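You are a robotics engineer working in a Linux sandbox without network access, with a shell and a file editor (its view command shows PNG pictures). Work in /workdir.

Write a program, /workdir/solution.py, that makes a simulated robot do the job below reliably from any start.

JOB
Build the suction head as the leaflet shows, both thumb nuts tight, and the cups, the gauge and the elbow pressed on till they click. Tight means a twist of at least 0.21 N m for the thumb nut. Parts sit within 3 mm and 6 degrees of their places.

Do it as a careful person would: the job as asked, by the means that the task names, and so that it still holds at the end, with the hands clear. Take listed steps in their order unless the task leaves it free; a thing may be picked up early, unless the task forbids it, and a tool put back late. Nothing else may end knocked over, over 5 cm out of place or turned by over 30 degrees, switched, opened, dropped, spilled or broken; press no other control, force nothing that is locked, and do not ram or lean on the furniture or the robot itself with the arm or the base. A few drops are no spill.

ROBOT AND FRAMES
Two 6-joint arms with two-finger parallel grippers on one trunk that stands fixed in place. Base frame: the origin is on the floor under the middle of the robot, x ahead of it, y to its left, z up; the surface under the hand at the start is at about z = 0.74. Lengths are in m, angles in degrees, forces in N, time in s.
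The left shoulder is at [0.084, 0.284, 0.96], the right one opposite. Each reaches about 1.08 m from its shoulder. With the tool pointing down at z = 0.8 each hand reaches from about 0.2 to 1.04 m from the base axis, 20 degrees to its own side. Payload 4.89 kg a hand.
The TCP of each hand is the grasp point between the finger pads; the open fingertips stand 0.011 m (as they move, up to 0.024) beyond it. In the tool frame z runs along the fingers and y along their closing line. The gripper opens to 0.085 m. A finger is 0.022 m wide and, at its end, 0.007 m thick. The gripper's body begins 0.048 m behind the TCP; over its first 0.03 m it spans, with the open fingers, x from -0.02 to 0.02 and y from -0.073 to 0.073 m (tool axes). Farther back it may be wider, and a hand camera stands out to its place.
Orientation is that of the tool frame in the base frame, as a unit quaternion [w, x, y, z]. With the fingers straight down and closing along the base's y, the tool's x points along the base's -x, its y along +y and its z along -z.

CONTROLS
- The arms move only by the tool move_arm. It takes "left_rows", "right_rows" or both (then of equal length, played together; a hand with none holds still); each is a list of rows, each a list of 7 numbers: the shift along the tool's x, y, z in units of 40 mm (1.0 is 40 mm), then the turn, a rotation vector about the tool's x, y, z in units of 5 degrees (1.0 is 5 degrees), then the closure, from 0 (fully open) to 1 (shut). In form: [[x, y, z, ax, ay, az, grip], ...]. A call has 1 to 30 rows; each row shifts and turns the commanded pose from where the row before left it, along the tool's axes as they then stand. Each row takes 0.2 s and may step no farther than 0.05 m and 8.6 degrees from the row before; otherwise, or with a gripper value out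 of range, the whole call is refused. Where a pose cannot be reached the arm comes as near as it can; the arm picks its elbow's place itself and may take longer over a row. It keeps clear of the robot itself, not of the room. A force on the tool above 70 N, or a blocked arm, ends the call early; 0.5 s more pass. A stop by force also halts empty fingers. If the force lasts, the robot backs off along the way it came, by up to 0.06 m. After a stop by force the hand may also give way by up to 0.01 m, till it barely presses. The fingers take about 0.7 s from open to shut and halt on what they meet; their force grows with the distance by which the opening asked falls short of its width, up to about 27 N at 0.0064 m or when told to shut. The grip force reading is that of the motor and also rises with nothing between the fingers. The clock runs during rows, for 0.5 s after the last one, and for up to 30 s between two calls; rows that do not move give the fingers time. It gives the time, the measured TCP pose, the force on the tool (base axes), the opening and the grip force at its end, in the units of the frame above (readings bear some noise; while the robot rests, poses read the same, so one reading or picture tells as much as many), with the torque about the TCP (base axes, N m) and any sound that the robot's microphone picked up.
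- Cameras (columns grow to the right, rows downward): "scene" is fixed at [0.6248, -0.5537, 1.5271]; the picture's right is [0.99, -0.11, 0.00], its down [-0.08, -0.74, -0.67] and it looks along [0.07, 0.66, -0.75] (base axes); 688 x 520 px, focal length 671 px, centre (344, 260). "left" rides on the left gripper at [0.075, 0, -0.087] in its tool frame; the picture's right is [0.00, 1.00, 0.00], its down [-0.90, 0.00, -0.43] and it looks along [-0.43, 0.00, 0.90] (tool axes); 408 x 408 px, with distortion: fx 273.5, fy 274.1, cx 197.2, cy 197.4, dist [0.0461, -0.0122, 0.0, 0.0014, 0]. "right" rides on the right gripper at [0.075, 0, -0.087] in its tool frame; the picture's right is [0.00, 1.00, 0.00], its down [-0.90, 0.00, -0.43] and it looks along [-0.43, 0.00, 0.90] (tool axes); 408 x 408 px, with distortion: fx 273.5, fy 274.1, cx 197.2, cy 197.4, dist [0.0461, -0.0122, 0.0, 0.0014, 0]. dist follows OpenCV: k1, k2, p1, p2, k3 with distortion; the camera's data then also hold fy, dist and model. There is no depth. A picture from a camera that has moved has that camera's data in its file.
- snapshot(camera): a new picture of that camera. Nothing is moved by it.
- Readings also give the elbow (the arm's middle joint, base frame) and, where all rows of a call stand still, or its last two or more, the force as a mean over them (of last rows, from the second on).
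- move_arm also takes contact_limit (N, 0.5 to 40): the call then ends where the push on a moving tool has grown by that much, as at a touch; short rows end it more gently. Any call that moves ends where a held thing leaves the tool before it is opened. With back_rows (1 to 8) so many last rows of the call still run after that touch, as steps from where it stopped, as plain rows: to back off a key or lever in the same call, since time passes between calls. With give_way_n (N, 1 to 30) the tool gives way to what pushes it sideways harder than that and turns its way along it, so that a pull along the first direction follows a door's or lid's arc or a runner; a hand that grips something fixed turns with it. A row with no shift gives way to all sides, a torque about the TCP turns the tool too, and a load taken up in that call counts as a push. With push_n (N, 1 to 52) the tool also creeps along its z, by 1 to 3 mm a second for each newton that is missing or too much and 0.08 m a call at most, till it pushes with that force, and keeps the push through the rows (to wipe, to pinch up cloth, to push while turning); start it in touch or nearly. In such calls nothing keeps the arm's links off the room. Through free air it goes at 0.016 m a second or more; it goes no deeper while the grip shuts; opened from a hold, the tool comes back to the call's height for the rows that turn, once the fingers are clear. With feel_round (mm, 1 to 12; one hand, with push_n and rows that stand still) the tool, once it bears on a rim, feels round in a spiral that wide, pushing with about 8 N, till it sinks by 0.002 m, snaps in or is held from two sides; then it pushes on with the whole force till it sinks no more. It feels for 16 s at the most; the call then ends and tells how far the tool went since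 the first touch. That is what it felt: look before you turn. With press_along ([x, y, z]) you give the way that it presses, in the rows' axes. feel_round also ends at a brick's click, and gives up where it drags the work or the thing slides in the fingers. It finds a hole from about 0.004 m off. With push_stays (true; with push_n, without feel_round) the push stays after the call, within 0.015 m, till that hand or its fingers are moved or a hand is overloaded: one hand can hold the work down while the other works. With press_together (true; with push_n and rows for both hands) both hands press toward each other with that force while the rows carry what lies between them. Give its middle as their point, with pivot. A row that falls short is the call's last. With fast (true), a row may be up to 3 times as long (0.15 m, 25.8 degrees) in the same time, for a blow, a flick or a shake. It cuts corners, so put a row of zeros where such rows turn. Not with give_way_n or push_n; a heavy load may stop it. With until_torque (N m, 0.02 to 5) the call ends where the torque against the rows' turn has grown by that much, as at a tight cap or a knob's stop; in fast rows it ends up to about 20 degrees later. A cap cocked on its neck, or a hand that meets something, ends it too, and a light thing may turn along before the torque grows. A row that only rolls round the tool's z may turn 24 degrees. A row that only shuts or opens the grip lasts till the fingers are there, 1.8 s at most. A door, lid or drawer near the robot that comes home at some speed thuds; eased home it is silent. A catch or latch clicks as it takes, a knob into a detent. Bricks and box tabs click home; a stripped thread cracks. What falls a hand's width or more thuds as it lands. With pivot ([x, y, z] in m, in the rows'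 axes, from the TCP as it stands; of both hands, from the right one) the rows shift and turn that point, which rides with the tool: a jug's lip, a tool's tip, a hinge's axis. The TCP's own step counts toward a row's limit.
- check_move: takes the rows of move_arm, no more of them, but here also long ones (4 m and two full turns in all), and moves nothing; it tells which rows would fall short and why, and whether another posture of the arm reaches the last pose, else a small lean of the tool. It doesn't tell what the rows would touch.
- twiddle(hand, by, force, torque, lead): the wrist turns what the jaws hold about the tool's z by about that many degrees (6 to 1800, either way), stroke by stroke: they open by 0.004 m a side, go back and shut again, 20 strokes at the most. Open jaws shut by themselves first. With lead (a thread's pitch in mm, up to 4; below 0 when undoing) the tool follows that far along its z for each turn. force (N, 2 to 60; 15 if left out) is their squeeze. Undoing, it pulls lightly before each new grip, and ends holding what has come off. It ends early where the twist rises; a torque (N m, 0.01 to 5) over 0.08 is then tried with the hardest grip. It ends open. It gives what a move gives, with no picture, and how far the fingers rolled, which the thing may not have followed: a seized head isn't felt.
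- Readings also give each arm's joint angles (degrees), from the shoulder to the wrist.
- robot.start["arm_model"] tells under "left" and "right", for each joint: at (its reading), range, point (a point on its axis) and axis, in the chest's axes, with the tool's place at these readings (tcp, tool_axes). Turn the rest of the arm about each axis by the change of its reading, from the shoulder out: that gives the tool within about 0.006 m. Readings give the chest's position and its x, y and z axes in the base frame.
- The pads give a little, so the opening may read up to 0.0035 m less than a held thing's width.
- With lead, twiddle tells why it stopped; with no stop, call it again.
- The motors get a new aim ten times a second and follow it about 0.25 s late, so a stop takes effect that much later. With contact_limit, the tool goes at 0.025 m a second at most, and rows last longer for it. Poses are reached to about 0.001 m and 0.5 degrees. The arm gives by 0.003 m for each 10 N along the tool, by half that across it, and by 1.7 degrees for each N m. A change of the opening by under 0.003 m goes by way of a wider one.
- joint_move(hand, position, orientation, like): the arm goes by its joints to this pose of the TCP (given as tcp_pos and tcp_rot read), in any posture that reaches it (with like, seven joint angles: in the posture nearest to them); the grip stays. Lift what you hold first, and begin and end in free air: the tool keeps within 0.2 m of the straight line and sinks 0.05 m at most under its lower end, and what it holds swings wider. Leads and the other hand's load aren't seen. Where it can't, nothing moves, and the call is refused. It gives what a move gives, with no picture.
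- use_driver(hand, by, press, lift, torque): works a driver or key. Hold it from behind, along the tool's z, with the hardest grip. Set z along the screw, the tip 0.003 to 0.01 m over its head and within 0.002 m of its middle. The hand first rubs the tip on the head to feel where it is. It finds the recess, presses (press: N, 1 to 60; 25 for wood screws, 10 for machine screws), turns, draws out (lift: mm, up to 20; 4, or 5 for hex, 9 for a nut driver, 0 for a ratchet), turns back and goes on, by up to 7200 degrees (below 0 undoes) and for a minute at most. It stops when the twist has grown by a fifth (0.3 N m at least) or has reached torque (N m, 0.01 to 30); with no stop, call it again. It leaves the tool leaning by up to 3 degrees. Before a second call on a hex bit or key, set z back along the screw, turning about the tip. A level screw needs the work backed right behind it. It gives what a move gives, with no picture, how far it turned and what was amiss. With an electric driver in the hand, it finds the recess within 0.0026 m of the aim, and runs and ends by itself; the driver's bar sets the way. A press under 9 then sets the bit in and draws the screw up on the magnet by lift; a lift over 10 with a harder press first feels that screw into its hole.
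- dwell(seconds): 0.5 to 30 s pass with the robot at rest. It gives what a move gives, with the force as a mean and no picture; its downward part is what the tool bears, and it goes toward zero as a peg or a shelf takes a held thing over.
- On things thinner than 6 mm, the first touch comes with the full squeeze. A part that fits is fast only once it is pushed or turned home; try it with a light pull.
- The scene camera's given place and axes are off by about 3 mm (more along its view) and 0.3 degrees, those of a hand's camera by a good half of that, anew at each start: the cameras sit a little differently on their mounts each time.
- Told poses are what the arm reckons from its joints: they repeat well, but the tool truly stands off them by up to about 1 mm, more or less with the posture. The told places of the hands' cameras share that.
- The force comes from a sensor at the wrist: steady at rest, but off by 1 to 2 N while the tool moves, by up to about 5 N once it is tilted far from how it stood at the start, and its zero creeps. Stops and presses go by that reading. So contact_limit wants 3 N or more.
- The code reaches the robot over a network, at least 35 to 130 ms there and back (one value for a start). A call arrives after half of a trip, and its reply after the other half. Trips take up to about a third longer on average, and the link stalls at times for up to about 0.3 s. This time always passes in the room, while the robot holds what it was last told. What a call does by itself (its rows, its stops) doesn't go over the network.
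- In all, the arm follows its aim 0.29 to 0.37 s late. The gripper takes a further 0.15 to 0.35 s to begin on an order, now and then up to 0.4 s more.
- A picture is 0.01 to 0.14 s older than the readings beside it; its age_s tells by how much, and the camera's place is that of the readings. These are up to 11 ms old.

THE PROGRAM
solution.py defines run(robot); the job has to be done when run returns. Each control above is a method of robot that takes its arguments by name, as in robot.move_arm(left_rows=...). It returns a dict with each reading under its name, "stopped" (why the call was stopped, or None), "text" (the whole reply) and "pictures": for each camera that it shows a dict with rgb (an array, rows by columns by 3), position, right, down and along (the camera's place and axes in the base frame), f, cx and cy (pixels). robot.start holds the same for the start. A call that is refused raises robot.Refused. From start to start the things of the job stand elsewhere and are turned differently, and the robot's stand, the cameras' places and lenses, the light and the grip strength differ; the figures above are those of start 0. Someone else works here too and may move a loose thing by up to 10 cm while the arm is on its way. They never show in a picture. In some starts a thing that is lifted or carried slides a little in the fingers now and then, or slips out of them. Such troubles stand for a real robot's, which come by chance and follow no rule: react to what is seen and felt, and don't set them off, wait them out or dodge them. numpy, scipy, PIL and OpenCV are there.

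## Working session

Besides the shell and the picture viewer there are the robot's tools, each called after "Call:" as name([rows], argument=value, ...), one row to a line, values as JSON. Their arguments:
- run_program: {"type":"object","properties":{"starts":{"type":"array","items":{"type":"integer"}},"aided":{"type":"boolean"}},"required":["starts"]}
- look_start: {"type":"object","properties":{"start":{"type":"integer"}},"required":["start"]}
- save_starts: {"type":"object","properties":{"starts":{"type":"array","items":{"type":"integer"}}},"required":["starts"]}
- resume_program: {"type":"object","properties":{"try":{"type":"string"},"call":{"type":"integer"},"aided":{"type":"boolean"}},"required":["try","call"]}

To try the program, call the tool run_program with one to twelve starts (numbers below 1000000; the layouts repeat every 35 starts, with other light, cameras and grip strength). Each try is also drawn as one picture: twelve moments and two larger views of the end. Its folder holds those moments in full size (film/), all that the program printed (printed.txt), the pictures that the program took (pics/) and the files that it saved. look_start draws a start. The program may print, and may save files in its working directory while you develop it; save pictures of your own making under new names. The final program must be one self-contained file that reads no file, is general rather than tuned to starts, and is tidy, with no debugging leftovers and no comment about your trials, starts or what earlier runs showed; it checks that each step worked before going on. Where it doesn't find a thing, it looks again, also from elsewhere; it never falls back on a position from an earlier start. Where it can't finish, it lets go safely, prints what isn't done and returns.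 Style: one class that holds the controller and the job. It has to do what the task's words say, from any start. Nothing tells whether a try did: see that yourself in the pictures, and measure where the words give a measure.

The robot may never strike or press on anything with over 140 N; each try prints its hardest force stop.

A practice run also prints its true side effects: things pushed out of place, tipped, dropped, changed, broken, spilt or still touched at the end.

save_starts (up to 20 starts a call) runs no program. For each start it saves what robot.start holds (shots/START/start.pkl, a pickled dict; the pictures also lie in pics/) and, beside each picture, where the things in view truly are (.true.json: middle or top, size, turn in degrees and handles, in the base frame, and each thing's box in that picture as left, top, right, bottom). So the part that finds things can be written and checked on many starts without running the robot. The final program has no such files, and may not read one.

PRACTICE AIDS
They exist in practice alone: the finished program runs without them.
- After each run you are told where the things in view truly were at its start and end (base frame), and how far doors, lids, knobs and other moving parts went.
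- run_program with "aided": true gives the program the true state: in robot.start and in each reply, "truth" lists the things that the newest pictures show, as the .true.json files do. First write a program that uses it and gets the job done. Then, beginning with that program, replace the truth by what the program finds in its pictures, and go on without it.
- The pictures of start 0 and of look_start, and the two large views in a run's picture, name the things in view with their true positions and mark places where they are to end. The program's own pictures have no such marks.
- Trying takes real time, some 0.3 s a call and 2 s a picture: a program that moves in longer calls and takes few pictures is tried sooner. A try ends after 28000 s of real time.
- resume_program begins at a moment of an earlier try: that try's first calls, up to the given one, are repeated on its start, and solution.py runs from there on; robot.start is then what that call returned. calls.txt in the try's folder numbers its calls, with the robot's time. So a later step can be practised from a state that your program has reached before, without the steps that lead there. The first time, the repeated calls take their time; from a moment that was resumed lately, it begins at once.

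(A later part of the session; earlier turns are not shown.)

View /workdir/v/scenes1.png

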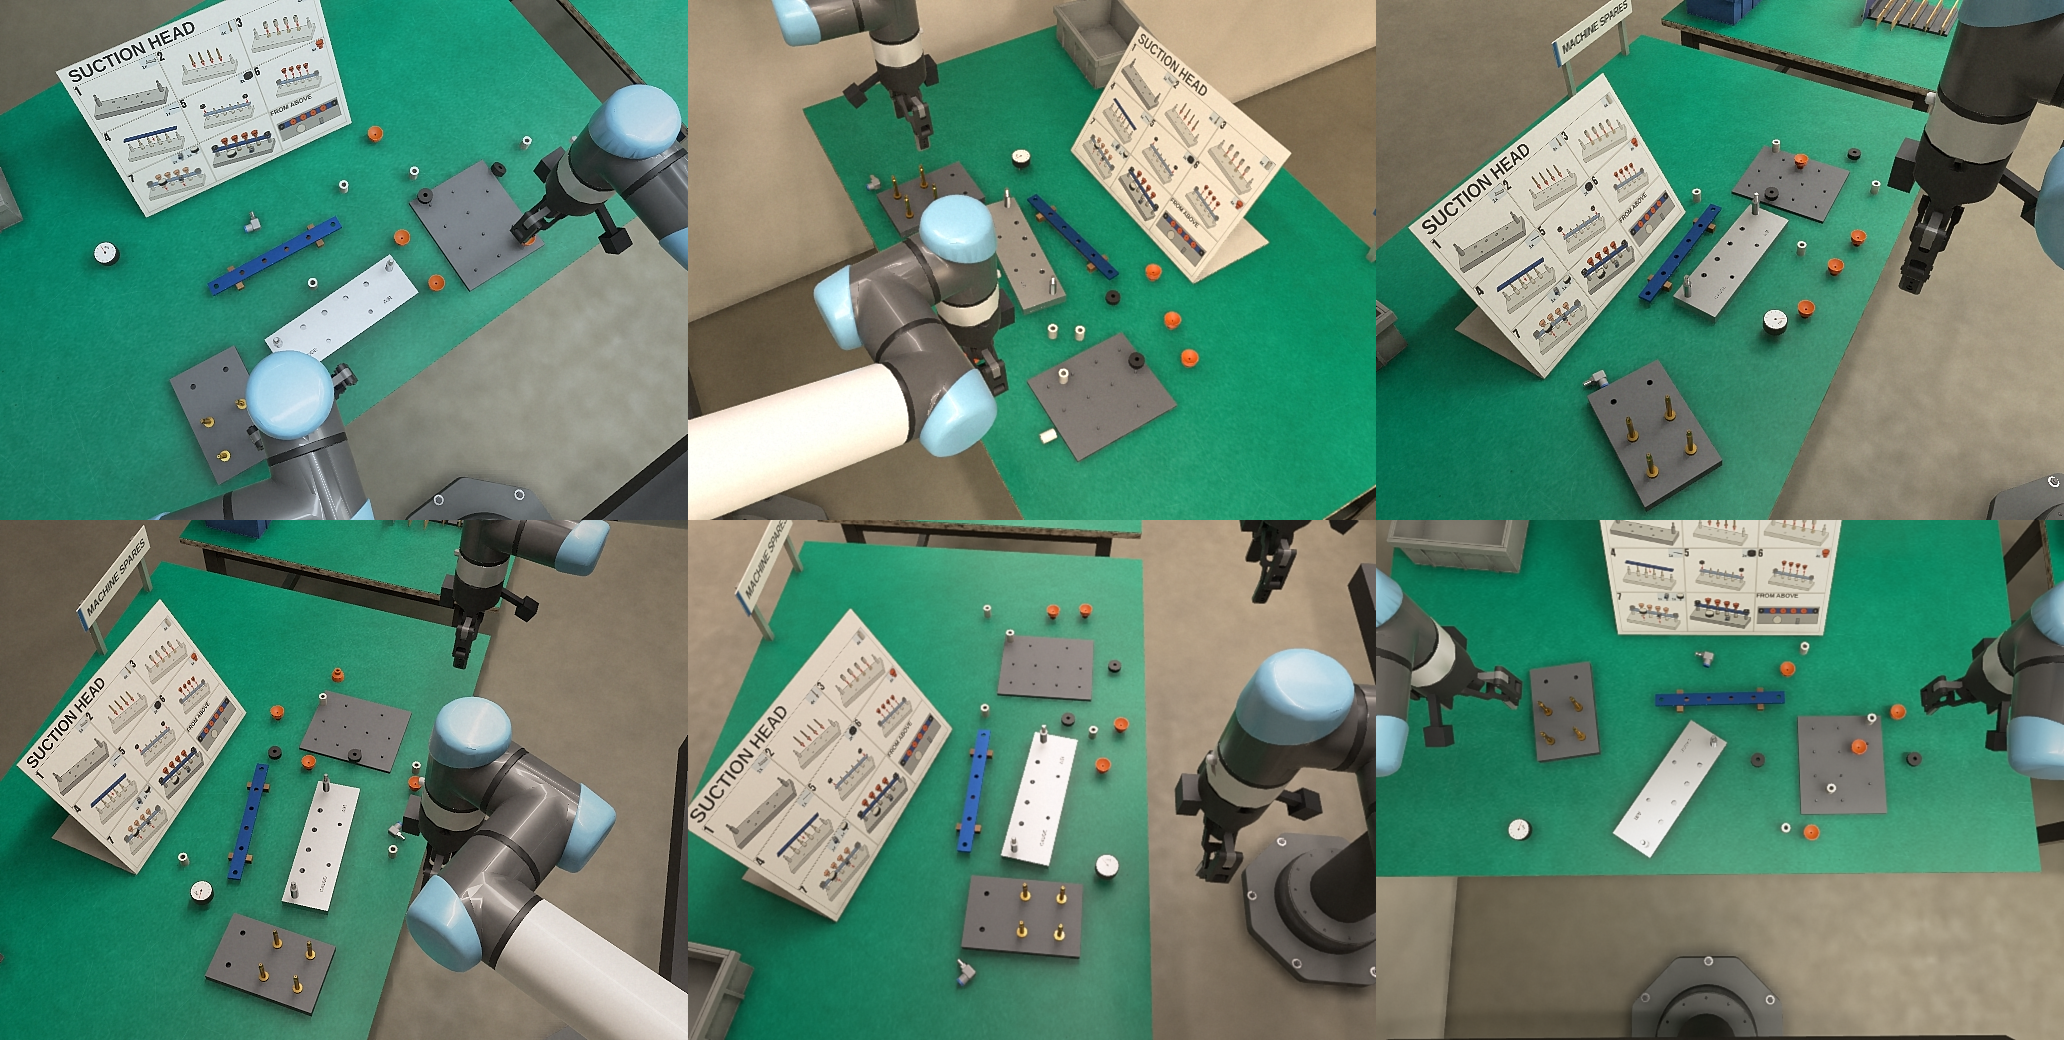

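View /workdir/v/scenes2.png

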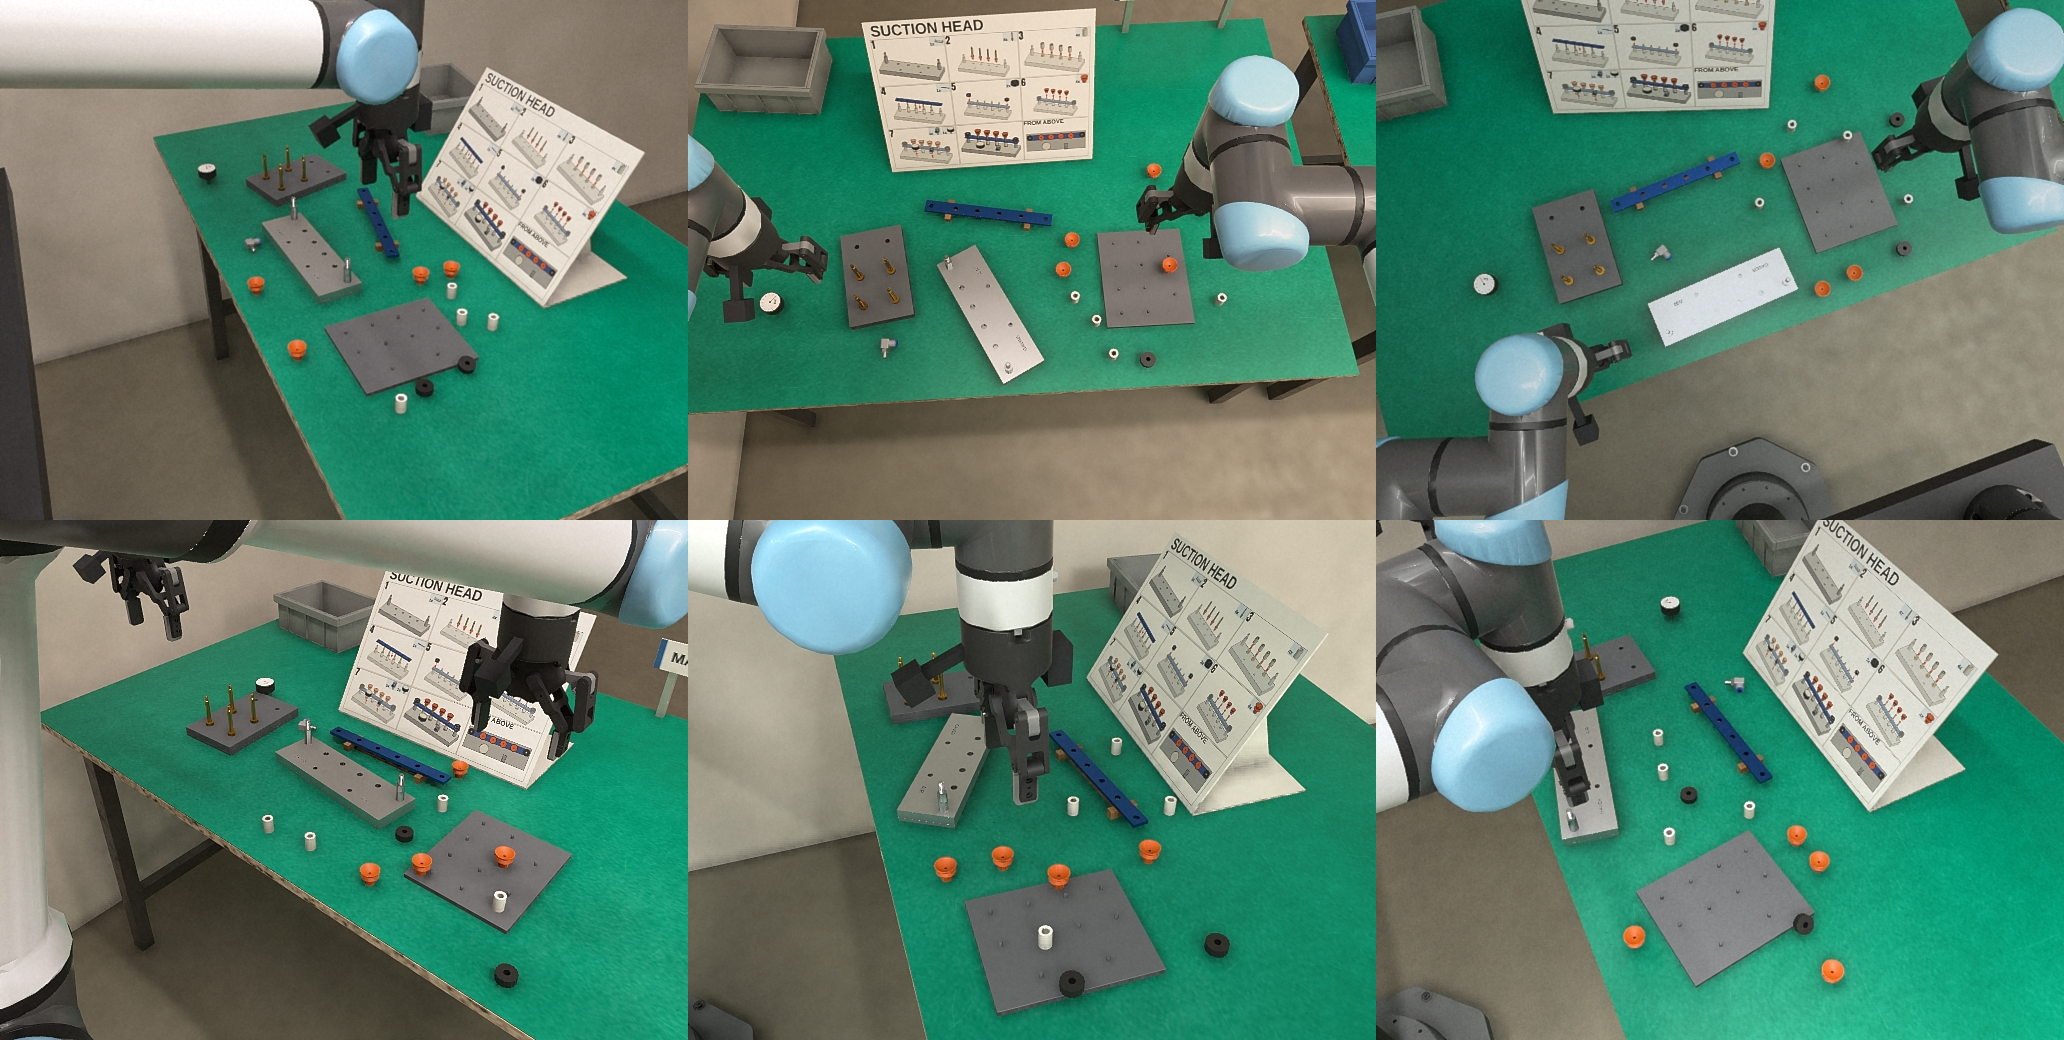

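View /workdir/v/scenes3.png

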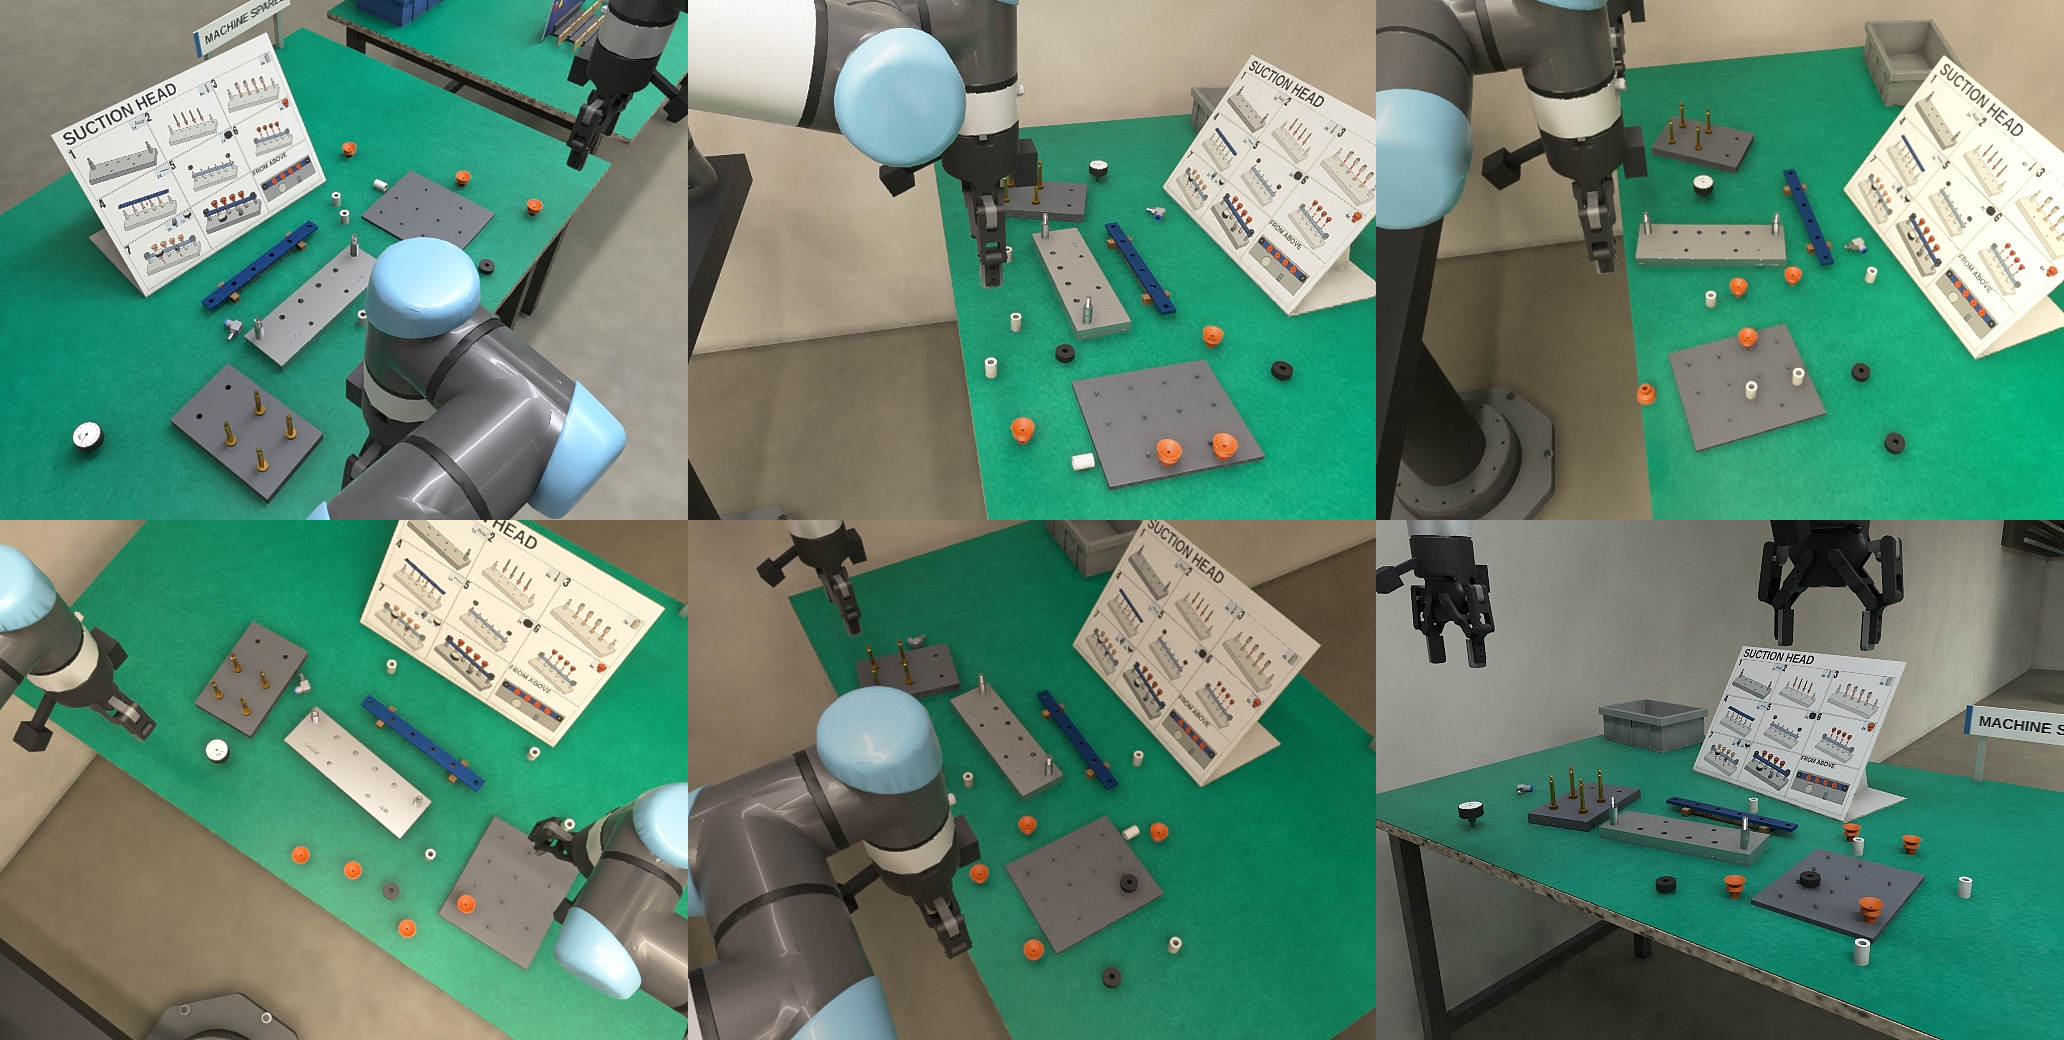

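View /workdir/v/scenes4.png

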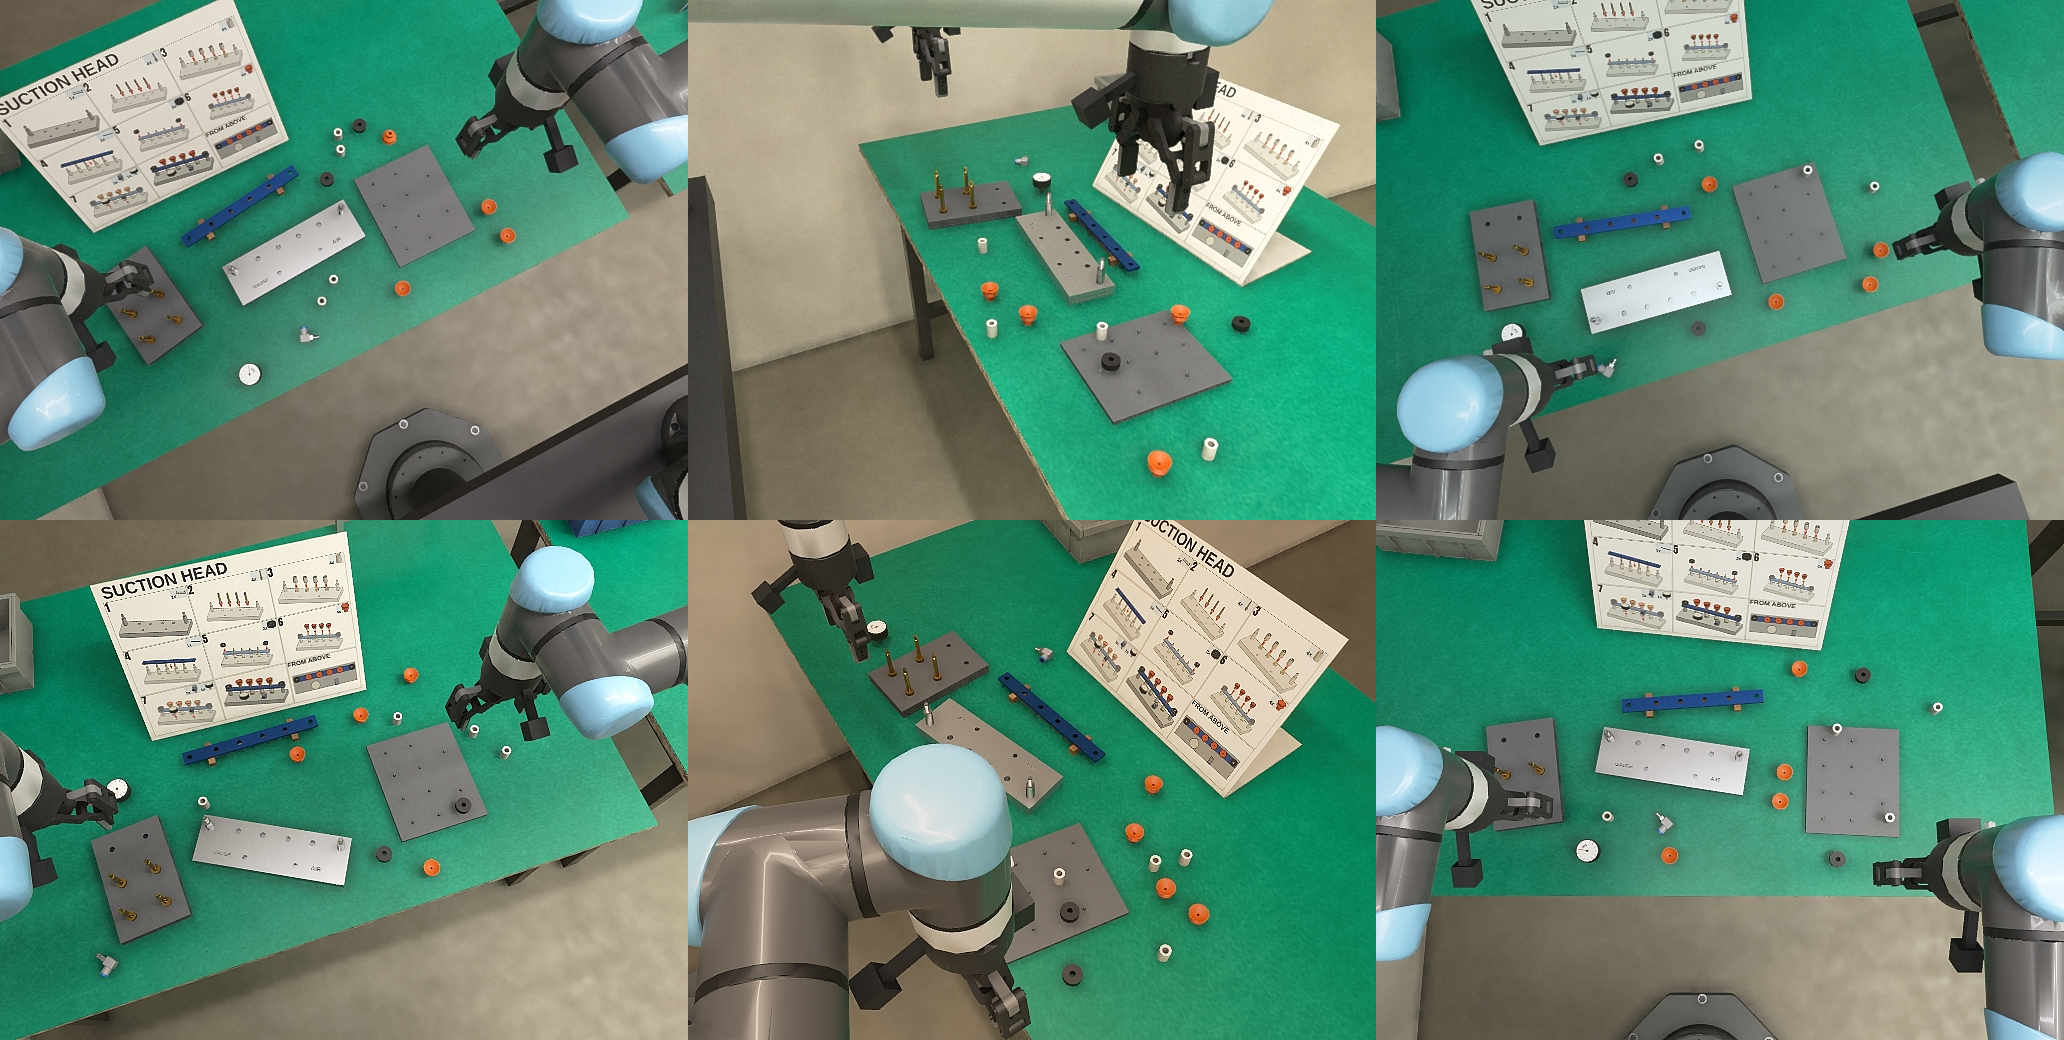

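View /workdir/v/scenes5.png

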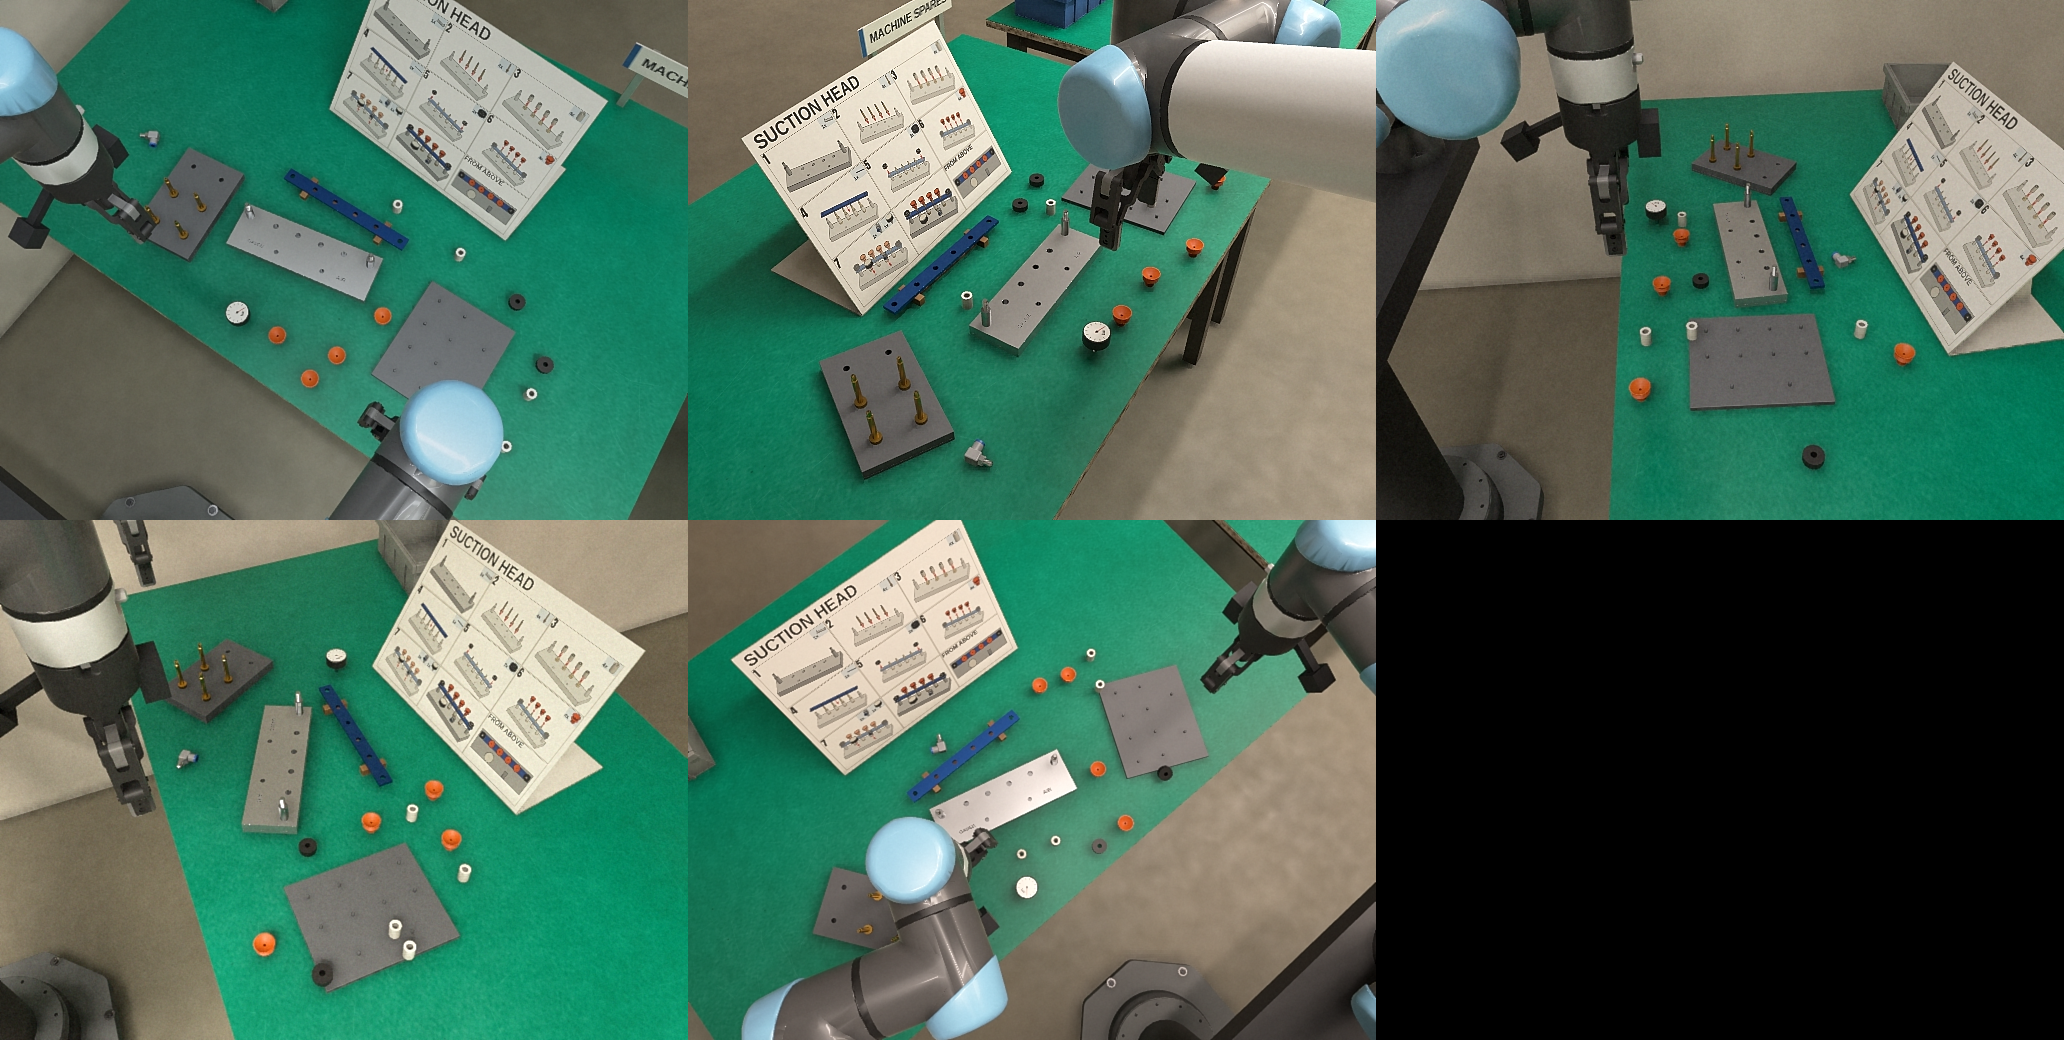

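```bash
cd /workdir && mkdir -p dev && cat > dev/base.py <<'EOF'
import numpy as np, pickle, time
from scipy.spatial.transform import Rotation as Rot
def down(yaw=0.0):
    """fingers down; yaw 0: tool x along -x of base"""
    return Rot.from_euler('z', yaw, degrees=True).as_matrix() @ np.diag([-1., 1., -1.])
def rot(axis, deg):
    a=np.array(axis,float); return Rot.from_rotvec(a/np.linalg.norm(a)*np.radians(deg)).as_matrix()
CAM_P=np.array([0.075,0,-0.087]); CAM_A=np.array([-0.431,0,0.902])
class B:
    def __init__(s, robot):
        s.r=robot; s.last=robot.start; s.grip={'left':0.,'right':0.}; s.shots=[]
    def pose(s,h):
        q=s.last[h+'_tcp_rot']
        return np.array(s.last[h+'_tcp_pos'],float), Rot.from_quat([q[1],q[2],q[3],q[0]]).as_matrix()
    def rows(s,h,p1,R1,step=0.045,turn=8.0,frm=None):
        p0,R0=frm or s.pose(h)
        if R1 is None: R1=R0
        p1=np.array(p1,float)
        rv=Rot.from_matrix(R0.T@R1).as_rotvec()
        n=max(1,int(np.ceil(max(np.linalg.norm(p1-p0)/step,np.degrees(np.linalg.norm(rv))/turn))))
        out=[]
        for i in range(n):
            Ri=R0@Rot.from_rotvec(rv*i/n).as_matrix()
            out.append([*(Ri.T@(p1-p0)/n/0.04).tolist(),*(np.degrees(rv)/n/5).tolist(),s.grip[h]])
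        return out
    def play(s,h,rows,**k):
        for i in range(0,len(rows),30):
            s.last=s.r.move_arm(**{h+'_rows':rows[i:i+30]},**k)
            if s.last['stopped']:
                print('STOP',s.last['stopped']); break
        return s.last
    def go(s,h,p,R=None,step=0.045,turn=8.0,**k):
        s.play(h,s.rows(h,p,R,step,turn),**k)
        e=np.linalg.norm(s.pose(h)[0]-p)
        if e>0.002 and not k: print('short',h,e,s.last['text'][:300])
        return s.last
    def setgrip(s,h,g):
        s.grip[h]=g
        return s.play(h,[[0,0,0,0,0,0,g]])
    def snap(s,c,tag=''):
        r=s.r.snapshot(camera=c)
        s.shots.append(dict(tag=tag,cam=c,pic=r['pictures'][c],rd={k:v for k,v in s.last.items() if k!='pictures'},truth=r.get('truth')))
        return r
    def aim(s,h,target,R,dist):
        p=np.array(target)-R@(CAM_P+CAM_A*dist)
        return s.go(h,p,R)
    def save(s,name='shots.pkl'):
        pickle.dump(s.shots,open(name,'wb'))
EOF
cat > dev/e1.py <<'EOF'
def run(robot):
    b=B(robot)
    print(robot.start.get('truth'))
    t=time.time()
    r=b.go('left',[0.80,0.30,1.0],down(0)); print(r['text']); print(r.keys(), r['pictures'].keys(), time.time()-t)
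    t=time.time(); r=b.snap('left'); print(r['text'],r.keys(),time.time()-t)
    # leaflet
    R=rot([0,1,0],-40)@down(0)
    for y in (0.25,0.12,0.0):
        b.go('left',[0.97,y,0.90],R); b.snap('left','leaf')
    for y in (0.0,0.12,0.25):
        b.go('left',[1.03,y,1.0],R); b.snap('left','leaf')
    b.go('left',[0.85,0.2,0.95],down(0))
    b.go('left',[0.81,0.13,0.87],down(0)); b.snap('left','man')
    b.go('left',[0.81,0.19,0.835],down(0)); b.snap('left','man')
    b.go('left',[0.81,0.07,0.835],down(0)); b.snap('left','man')
    b.go('left',[0.92,0.39,0.87],down(0))
    b.go('left',[0.92,0.39,0.79],down(0)); b.snap('left','elbow')
    b.go('left',[0.92,0.39,0.87],down(0))
    b.go('left',[0.77,0.46,0.87],down(0)); b.snap('left','gauge')
    b.snap('scene')
    b.save()
EOF
cat dev/base.py dev/e1.py > solution.py
```

```text
(no output)
```

Call:
run_program(starts=[0], aided=true)

```text
start 0: the program ran to its end; ended at 26 s after 28 calls; force stops 0; side effects: none; picture: runs/003_start0/film.png
truly, at the start (base frame, m): vacuum manifold middle [0.792, 0.132, 0.774], turned -86.0 degrees; brass stem middle [0.712, 0.378, 0.783], turned -92.0 degrees; nylon sleeve middle [0.704, 0.178, 0.752], turned 164.0 degrees; brass stem middle [0.71, 0.318, 0.783], turned -92.0 degrees; nylon sleeve middle [0.704, -0.017, 0.752], turned -142.0 degrees; brass stem middle [0.772, 0.376, 0.783], turned -92.0 degrees; nylon sleeve middle [0.641, -0.019, 0.752], turned 151.0 degrees; brass stem middle [0.77, 0.316, 0.783], turned -92.0 degrees; nylon sleeve middle [0.641, -0.185, 0.748], turned -91.0 degrees; clamp bar middle [0.92, 0.135, 0.757], turned -102.0 degrees; suction cup middle [0.653, 0.043, 0.752], turned -137.0 degrees; suction cup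 middle [0.944, -0.038, 0.752], turned 107.0 degrees; suction cup middle [0.803, -0.208, 0.76], turned 47.0 degrees; suction cup middle [0.884, -0.044, 0.752], turned -39.0 degrees; thumb nut middle [0.96, -0.184, 0.747], turned -1.0 degrees; thumb nut middle [0.864, -0.168, 0.752], turned -114.0 degrees
truly, at the end (base frame, m): vacuum manifold middle [0.792, 0.132, 0.774], turned -86.0 degrees; brass stem middle [0.712, 0.378, 0.783], turned -92.0 degrees; nylon sleeve middle [0.704, 0.178, 0.752], turned 164.0 degrees; brass stem middle [0.71, 0.318, 0.783], turned -92.0 degrees; nylon sleeve middle [0.704, -0.017, 0.752], turned -142.0 degrees; brass stem middle [0.772, 0.376, 0.783], turned -92.0 degrees; nylon sleeve middle [0.641, -0.019, 0.752], turned 151.0 degrees; brass stem middle [0.77, 0.316, 0.783], turned -92.0 degrees; nylon sleeve middle [0.641, -0.185, 0.748], turned -91.0 degrees; clamp bar middle [0.92, 0.135, 0.757], turned -102.0 degrees; suction cup middle [0.653, 0.043, 0.752], turned -137.0 degrees; suction cup middle [0.944, -0.038, 0.752], turned 107.0 degrees; suction cup middle [0.803, -0.208, 0.76], turned 47.0 degrees; suction cup middle [0.884, -0.044, 0.752], turned -39.0 degrees; thumb nut middle [0.96, -0.184, 0.747], turned -1.0 degrees; thumb nut middle [0.864, -0.168, 0.752], turned -114.0 degrees
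': 'suction cup', 'centre': [0.653, 0.043, 0.752], 'size': [0.028, 0.028, 0.024], 'yaw': -137.0, 'tilt': 0, 'foot_top_z': [0.74, 0.764]}, {'name': 'suction cup', 'centre': [0.944, -0.038, 0.752], 'size': [0.028, 0.028, 0.024], 'yaw': 107.0, 'tilt': 0, 'foot_top_z': [0.74, 0.764]}, {'name': 'suction cup', 'centre': [0.803, -0.208, 0.76], 'size': [0.028, 0.028, 0.024], 'yaw': 47.0, 'tilt': 0, 'foot_top_z': [0.748, 0.772]}, {'name': 'suction cup', 'centre': [0.884, -0.044, 0.752], 'size': [0.028, 0.028, 0.024], 'yaw': -39.0, 'tilt': 0, 'foot_top_z': [0.74, 0.764]}, {'name': 'thumb nut', 'centre': [0.96, -0.184, 0.747], 'size': [0.028, 0.028, 0.015], 'yaw': -1.0, 'tilt': 0, 'foot_top_z': [0.74, 0.755]}, {'name': 'thumb nut', 'centre': [0.864, -0.168, 0.752], 'size': [0.028, 0.028, 0.015], 'yaw': -114.0, 'tilt': 46, 'foot_top_z': [0.733, 0.771]}]
t: 2.5
left_tcp_pos: [0.8001, 0.3009, 1.0008]
left_tcp_rot: [0.001, -0.001, 1.0, 0.001]
left_wrist_force: [-0.7, -0.2, -0.2]
left_moment: [0.01, -0.13, -0.01]
left_finger_gap: 0.0852
left_finger_force: 0.0
left_joint angles: [-1.1, 36.0, 0.0, 62.9, 99.0, 90.0, -1.0]
left_elbow: [0.3101, 0.418, 1.3041]
right_tcp_pos: [0.5408, -0.1478, 1.0809]
right_tcp_rot: [0.0, 0.0, 1.0, 0.001]
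right_wrist_force: [0.3, 0.1, -0.1]
right_moment: [0.0, 0.04, 0.0]
right_finger_gap: 0.0852
right_finger_force: 0.1
right_joint angles: [15.5, 6.5, 0.0, 92.2, 98.8, 90.0, 15.5]
right_elbow: [0.1048, -0.4, 1.3821]
left joints allow a turn about the tool's z of: [170.0, -170.0]
chest position: [-0.0001, -0.0001, 0.96]
chest axes: [[1.0, 0.0, 0.0], [0.0, 1.0, 0.0], [0.0, 0.0, 1.0]]
dict_keys(['stopped', 'text', 't', 'left_tcp_pos', 'left_tcp_rot', 'left_wrist_force', 'left_moment', 'left_finger_gap', 'left_finger_force', 'left_joint angles', 'left_elbow', 'right_tcp_pos', 'right_tcp_rot', 'right_wrist_force', 'right_moment', 'right_finger_gap', 'right_finger_force', 'right_joint angles', 'right_elbow', "left joints allow a turn about the tool's z of", 'chest position', 'chest axes', 'truth', 'pictures']) dict_keys([]) 0.8200969696044922
taken dict_keys(['stopped', 'text', 'taken', 'truth', 'pictures']) 0.4800689220428467
short left 0.04276236663235558 t: 9.2
left_tcp_pos: [1.0071, 0.001, 0.9639]
left_tcp_rot: [0.343, -0.002, 0.939, -0.001]
left_wrist_force: [0.3, 0.6, -1.4]
left_moment: [-0.11, -0.19, -0.13]
left_finger_gap: 0.0852
left_finger_force: 0.1
left_joint angles: [19.3, 80.0, 0.0, 2.1, 120.7, 102.2, 15.2]
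left_elbow: [0.4531, 0.2749, 1.
```

```bash
cd /workdir && ls runs/003_start0 runs/003_start0/pics && cat runs/003_start0/calls.txt | cut -c1-150 | head -8 && cat > dev/mont.py <<'EOF'
import sys
from PIL import Image, ImageDraw
import os
def mont(files,out,cols=3,scale=1.0,label=True):
    ims=[Image.open(f).convert('RGB') if isinstance(f,str) else Image.fromarray(f) for f in files]
    ims=[i.resize((int(i.width*scale),int(i.height*scale)),Image.LANCZOS) for i in ims]
    w=max(i.width for i in ims);h=max(i.height for i in ims)
    W=Image.new('RGB',(w*min(cols,len(ims)),h*((len(ims)+cols-1)//cols)))
    d=ImageDraw.Draw(W)
    for k,i in enumerate(ims):
        W.paste(i,(w*(k%cols),h*(k//cols)))
        if label: d.text((w*(k%cols)+3,h*(k//cols)+3),os.path.basename(files[k]) if isinstance(files[k],str) else (str(label[k]) if isinstance(label,list) else str(k)),fill=(255,255,0))
    W.save(out)
if __name__=='__main__':
    mont(sys.argv[4:],sys.argv[1],int(sys.argv[2]),float(sys.argv[3]))
EOF
python3 dev/mont.py v/a.png 3 1.6 $(ls runs/003_start0/pics/*left.png | sed -n 3,8p); python3 dev/mont.py v/b.png 3 1.6 $(ls runs/003_start0/pics/*left.png | sed -n 9,14p)
```

```text
runs/003_start0:
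calls.txt
film
film.png
pics
printed.txt
shots.pkl
solution.py

runs/003_start0/pics:
000_left.json
000_left.png
000_right.json
000_right.png
000_scene.json
000_scene.png
002_left.json
002_left.png
005_left.json
005_left.png
007_left.json
007_left.png
009_left.json
009_left.png
011_left.json
011_left.png
014_left.json
014_left.png
016_left.json
016_left.png
019_left.json
019_left.png
022_left.json
022_left.png
024_left.json
024_left.png
028_left.json
028_left.png
031_left.json
031_left.png
032_scene.json
032_scene.png
1 2.5 s move_arm
2 2.5 s snapshot
3 5.2 s move_arm
4 5.2 s snapshot
5 6.5 s move_arm
6 6.6 s snapshot
7 7.9 s move_arm
8 8.0 s snapshot
```

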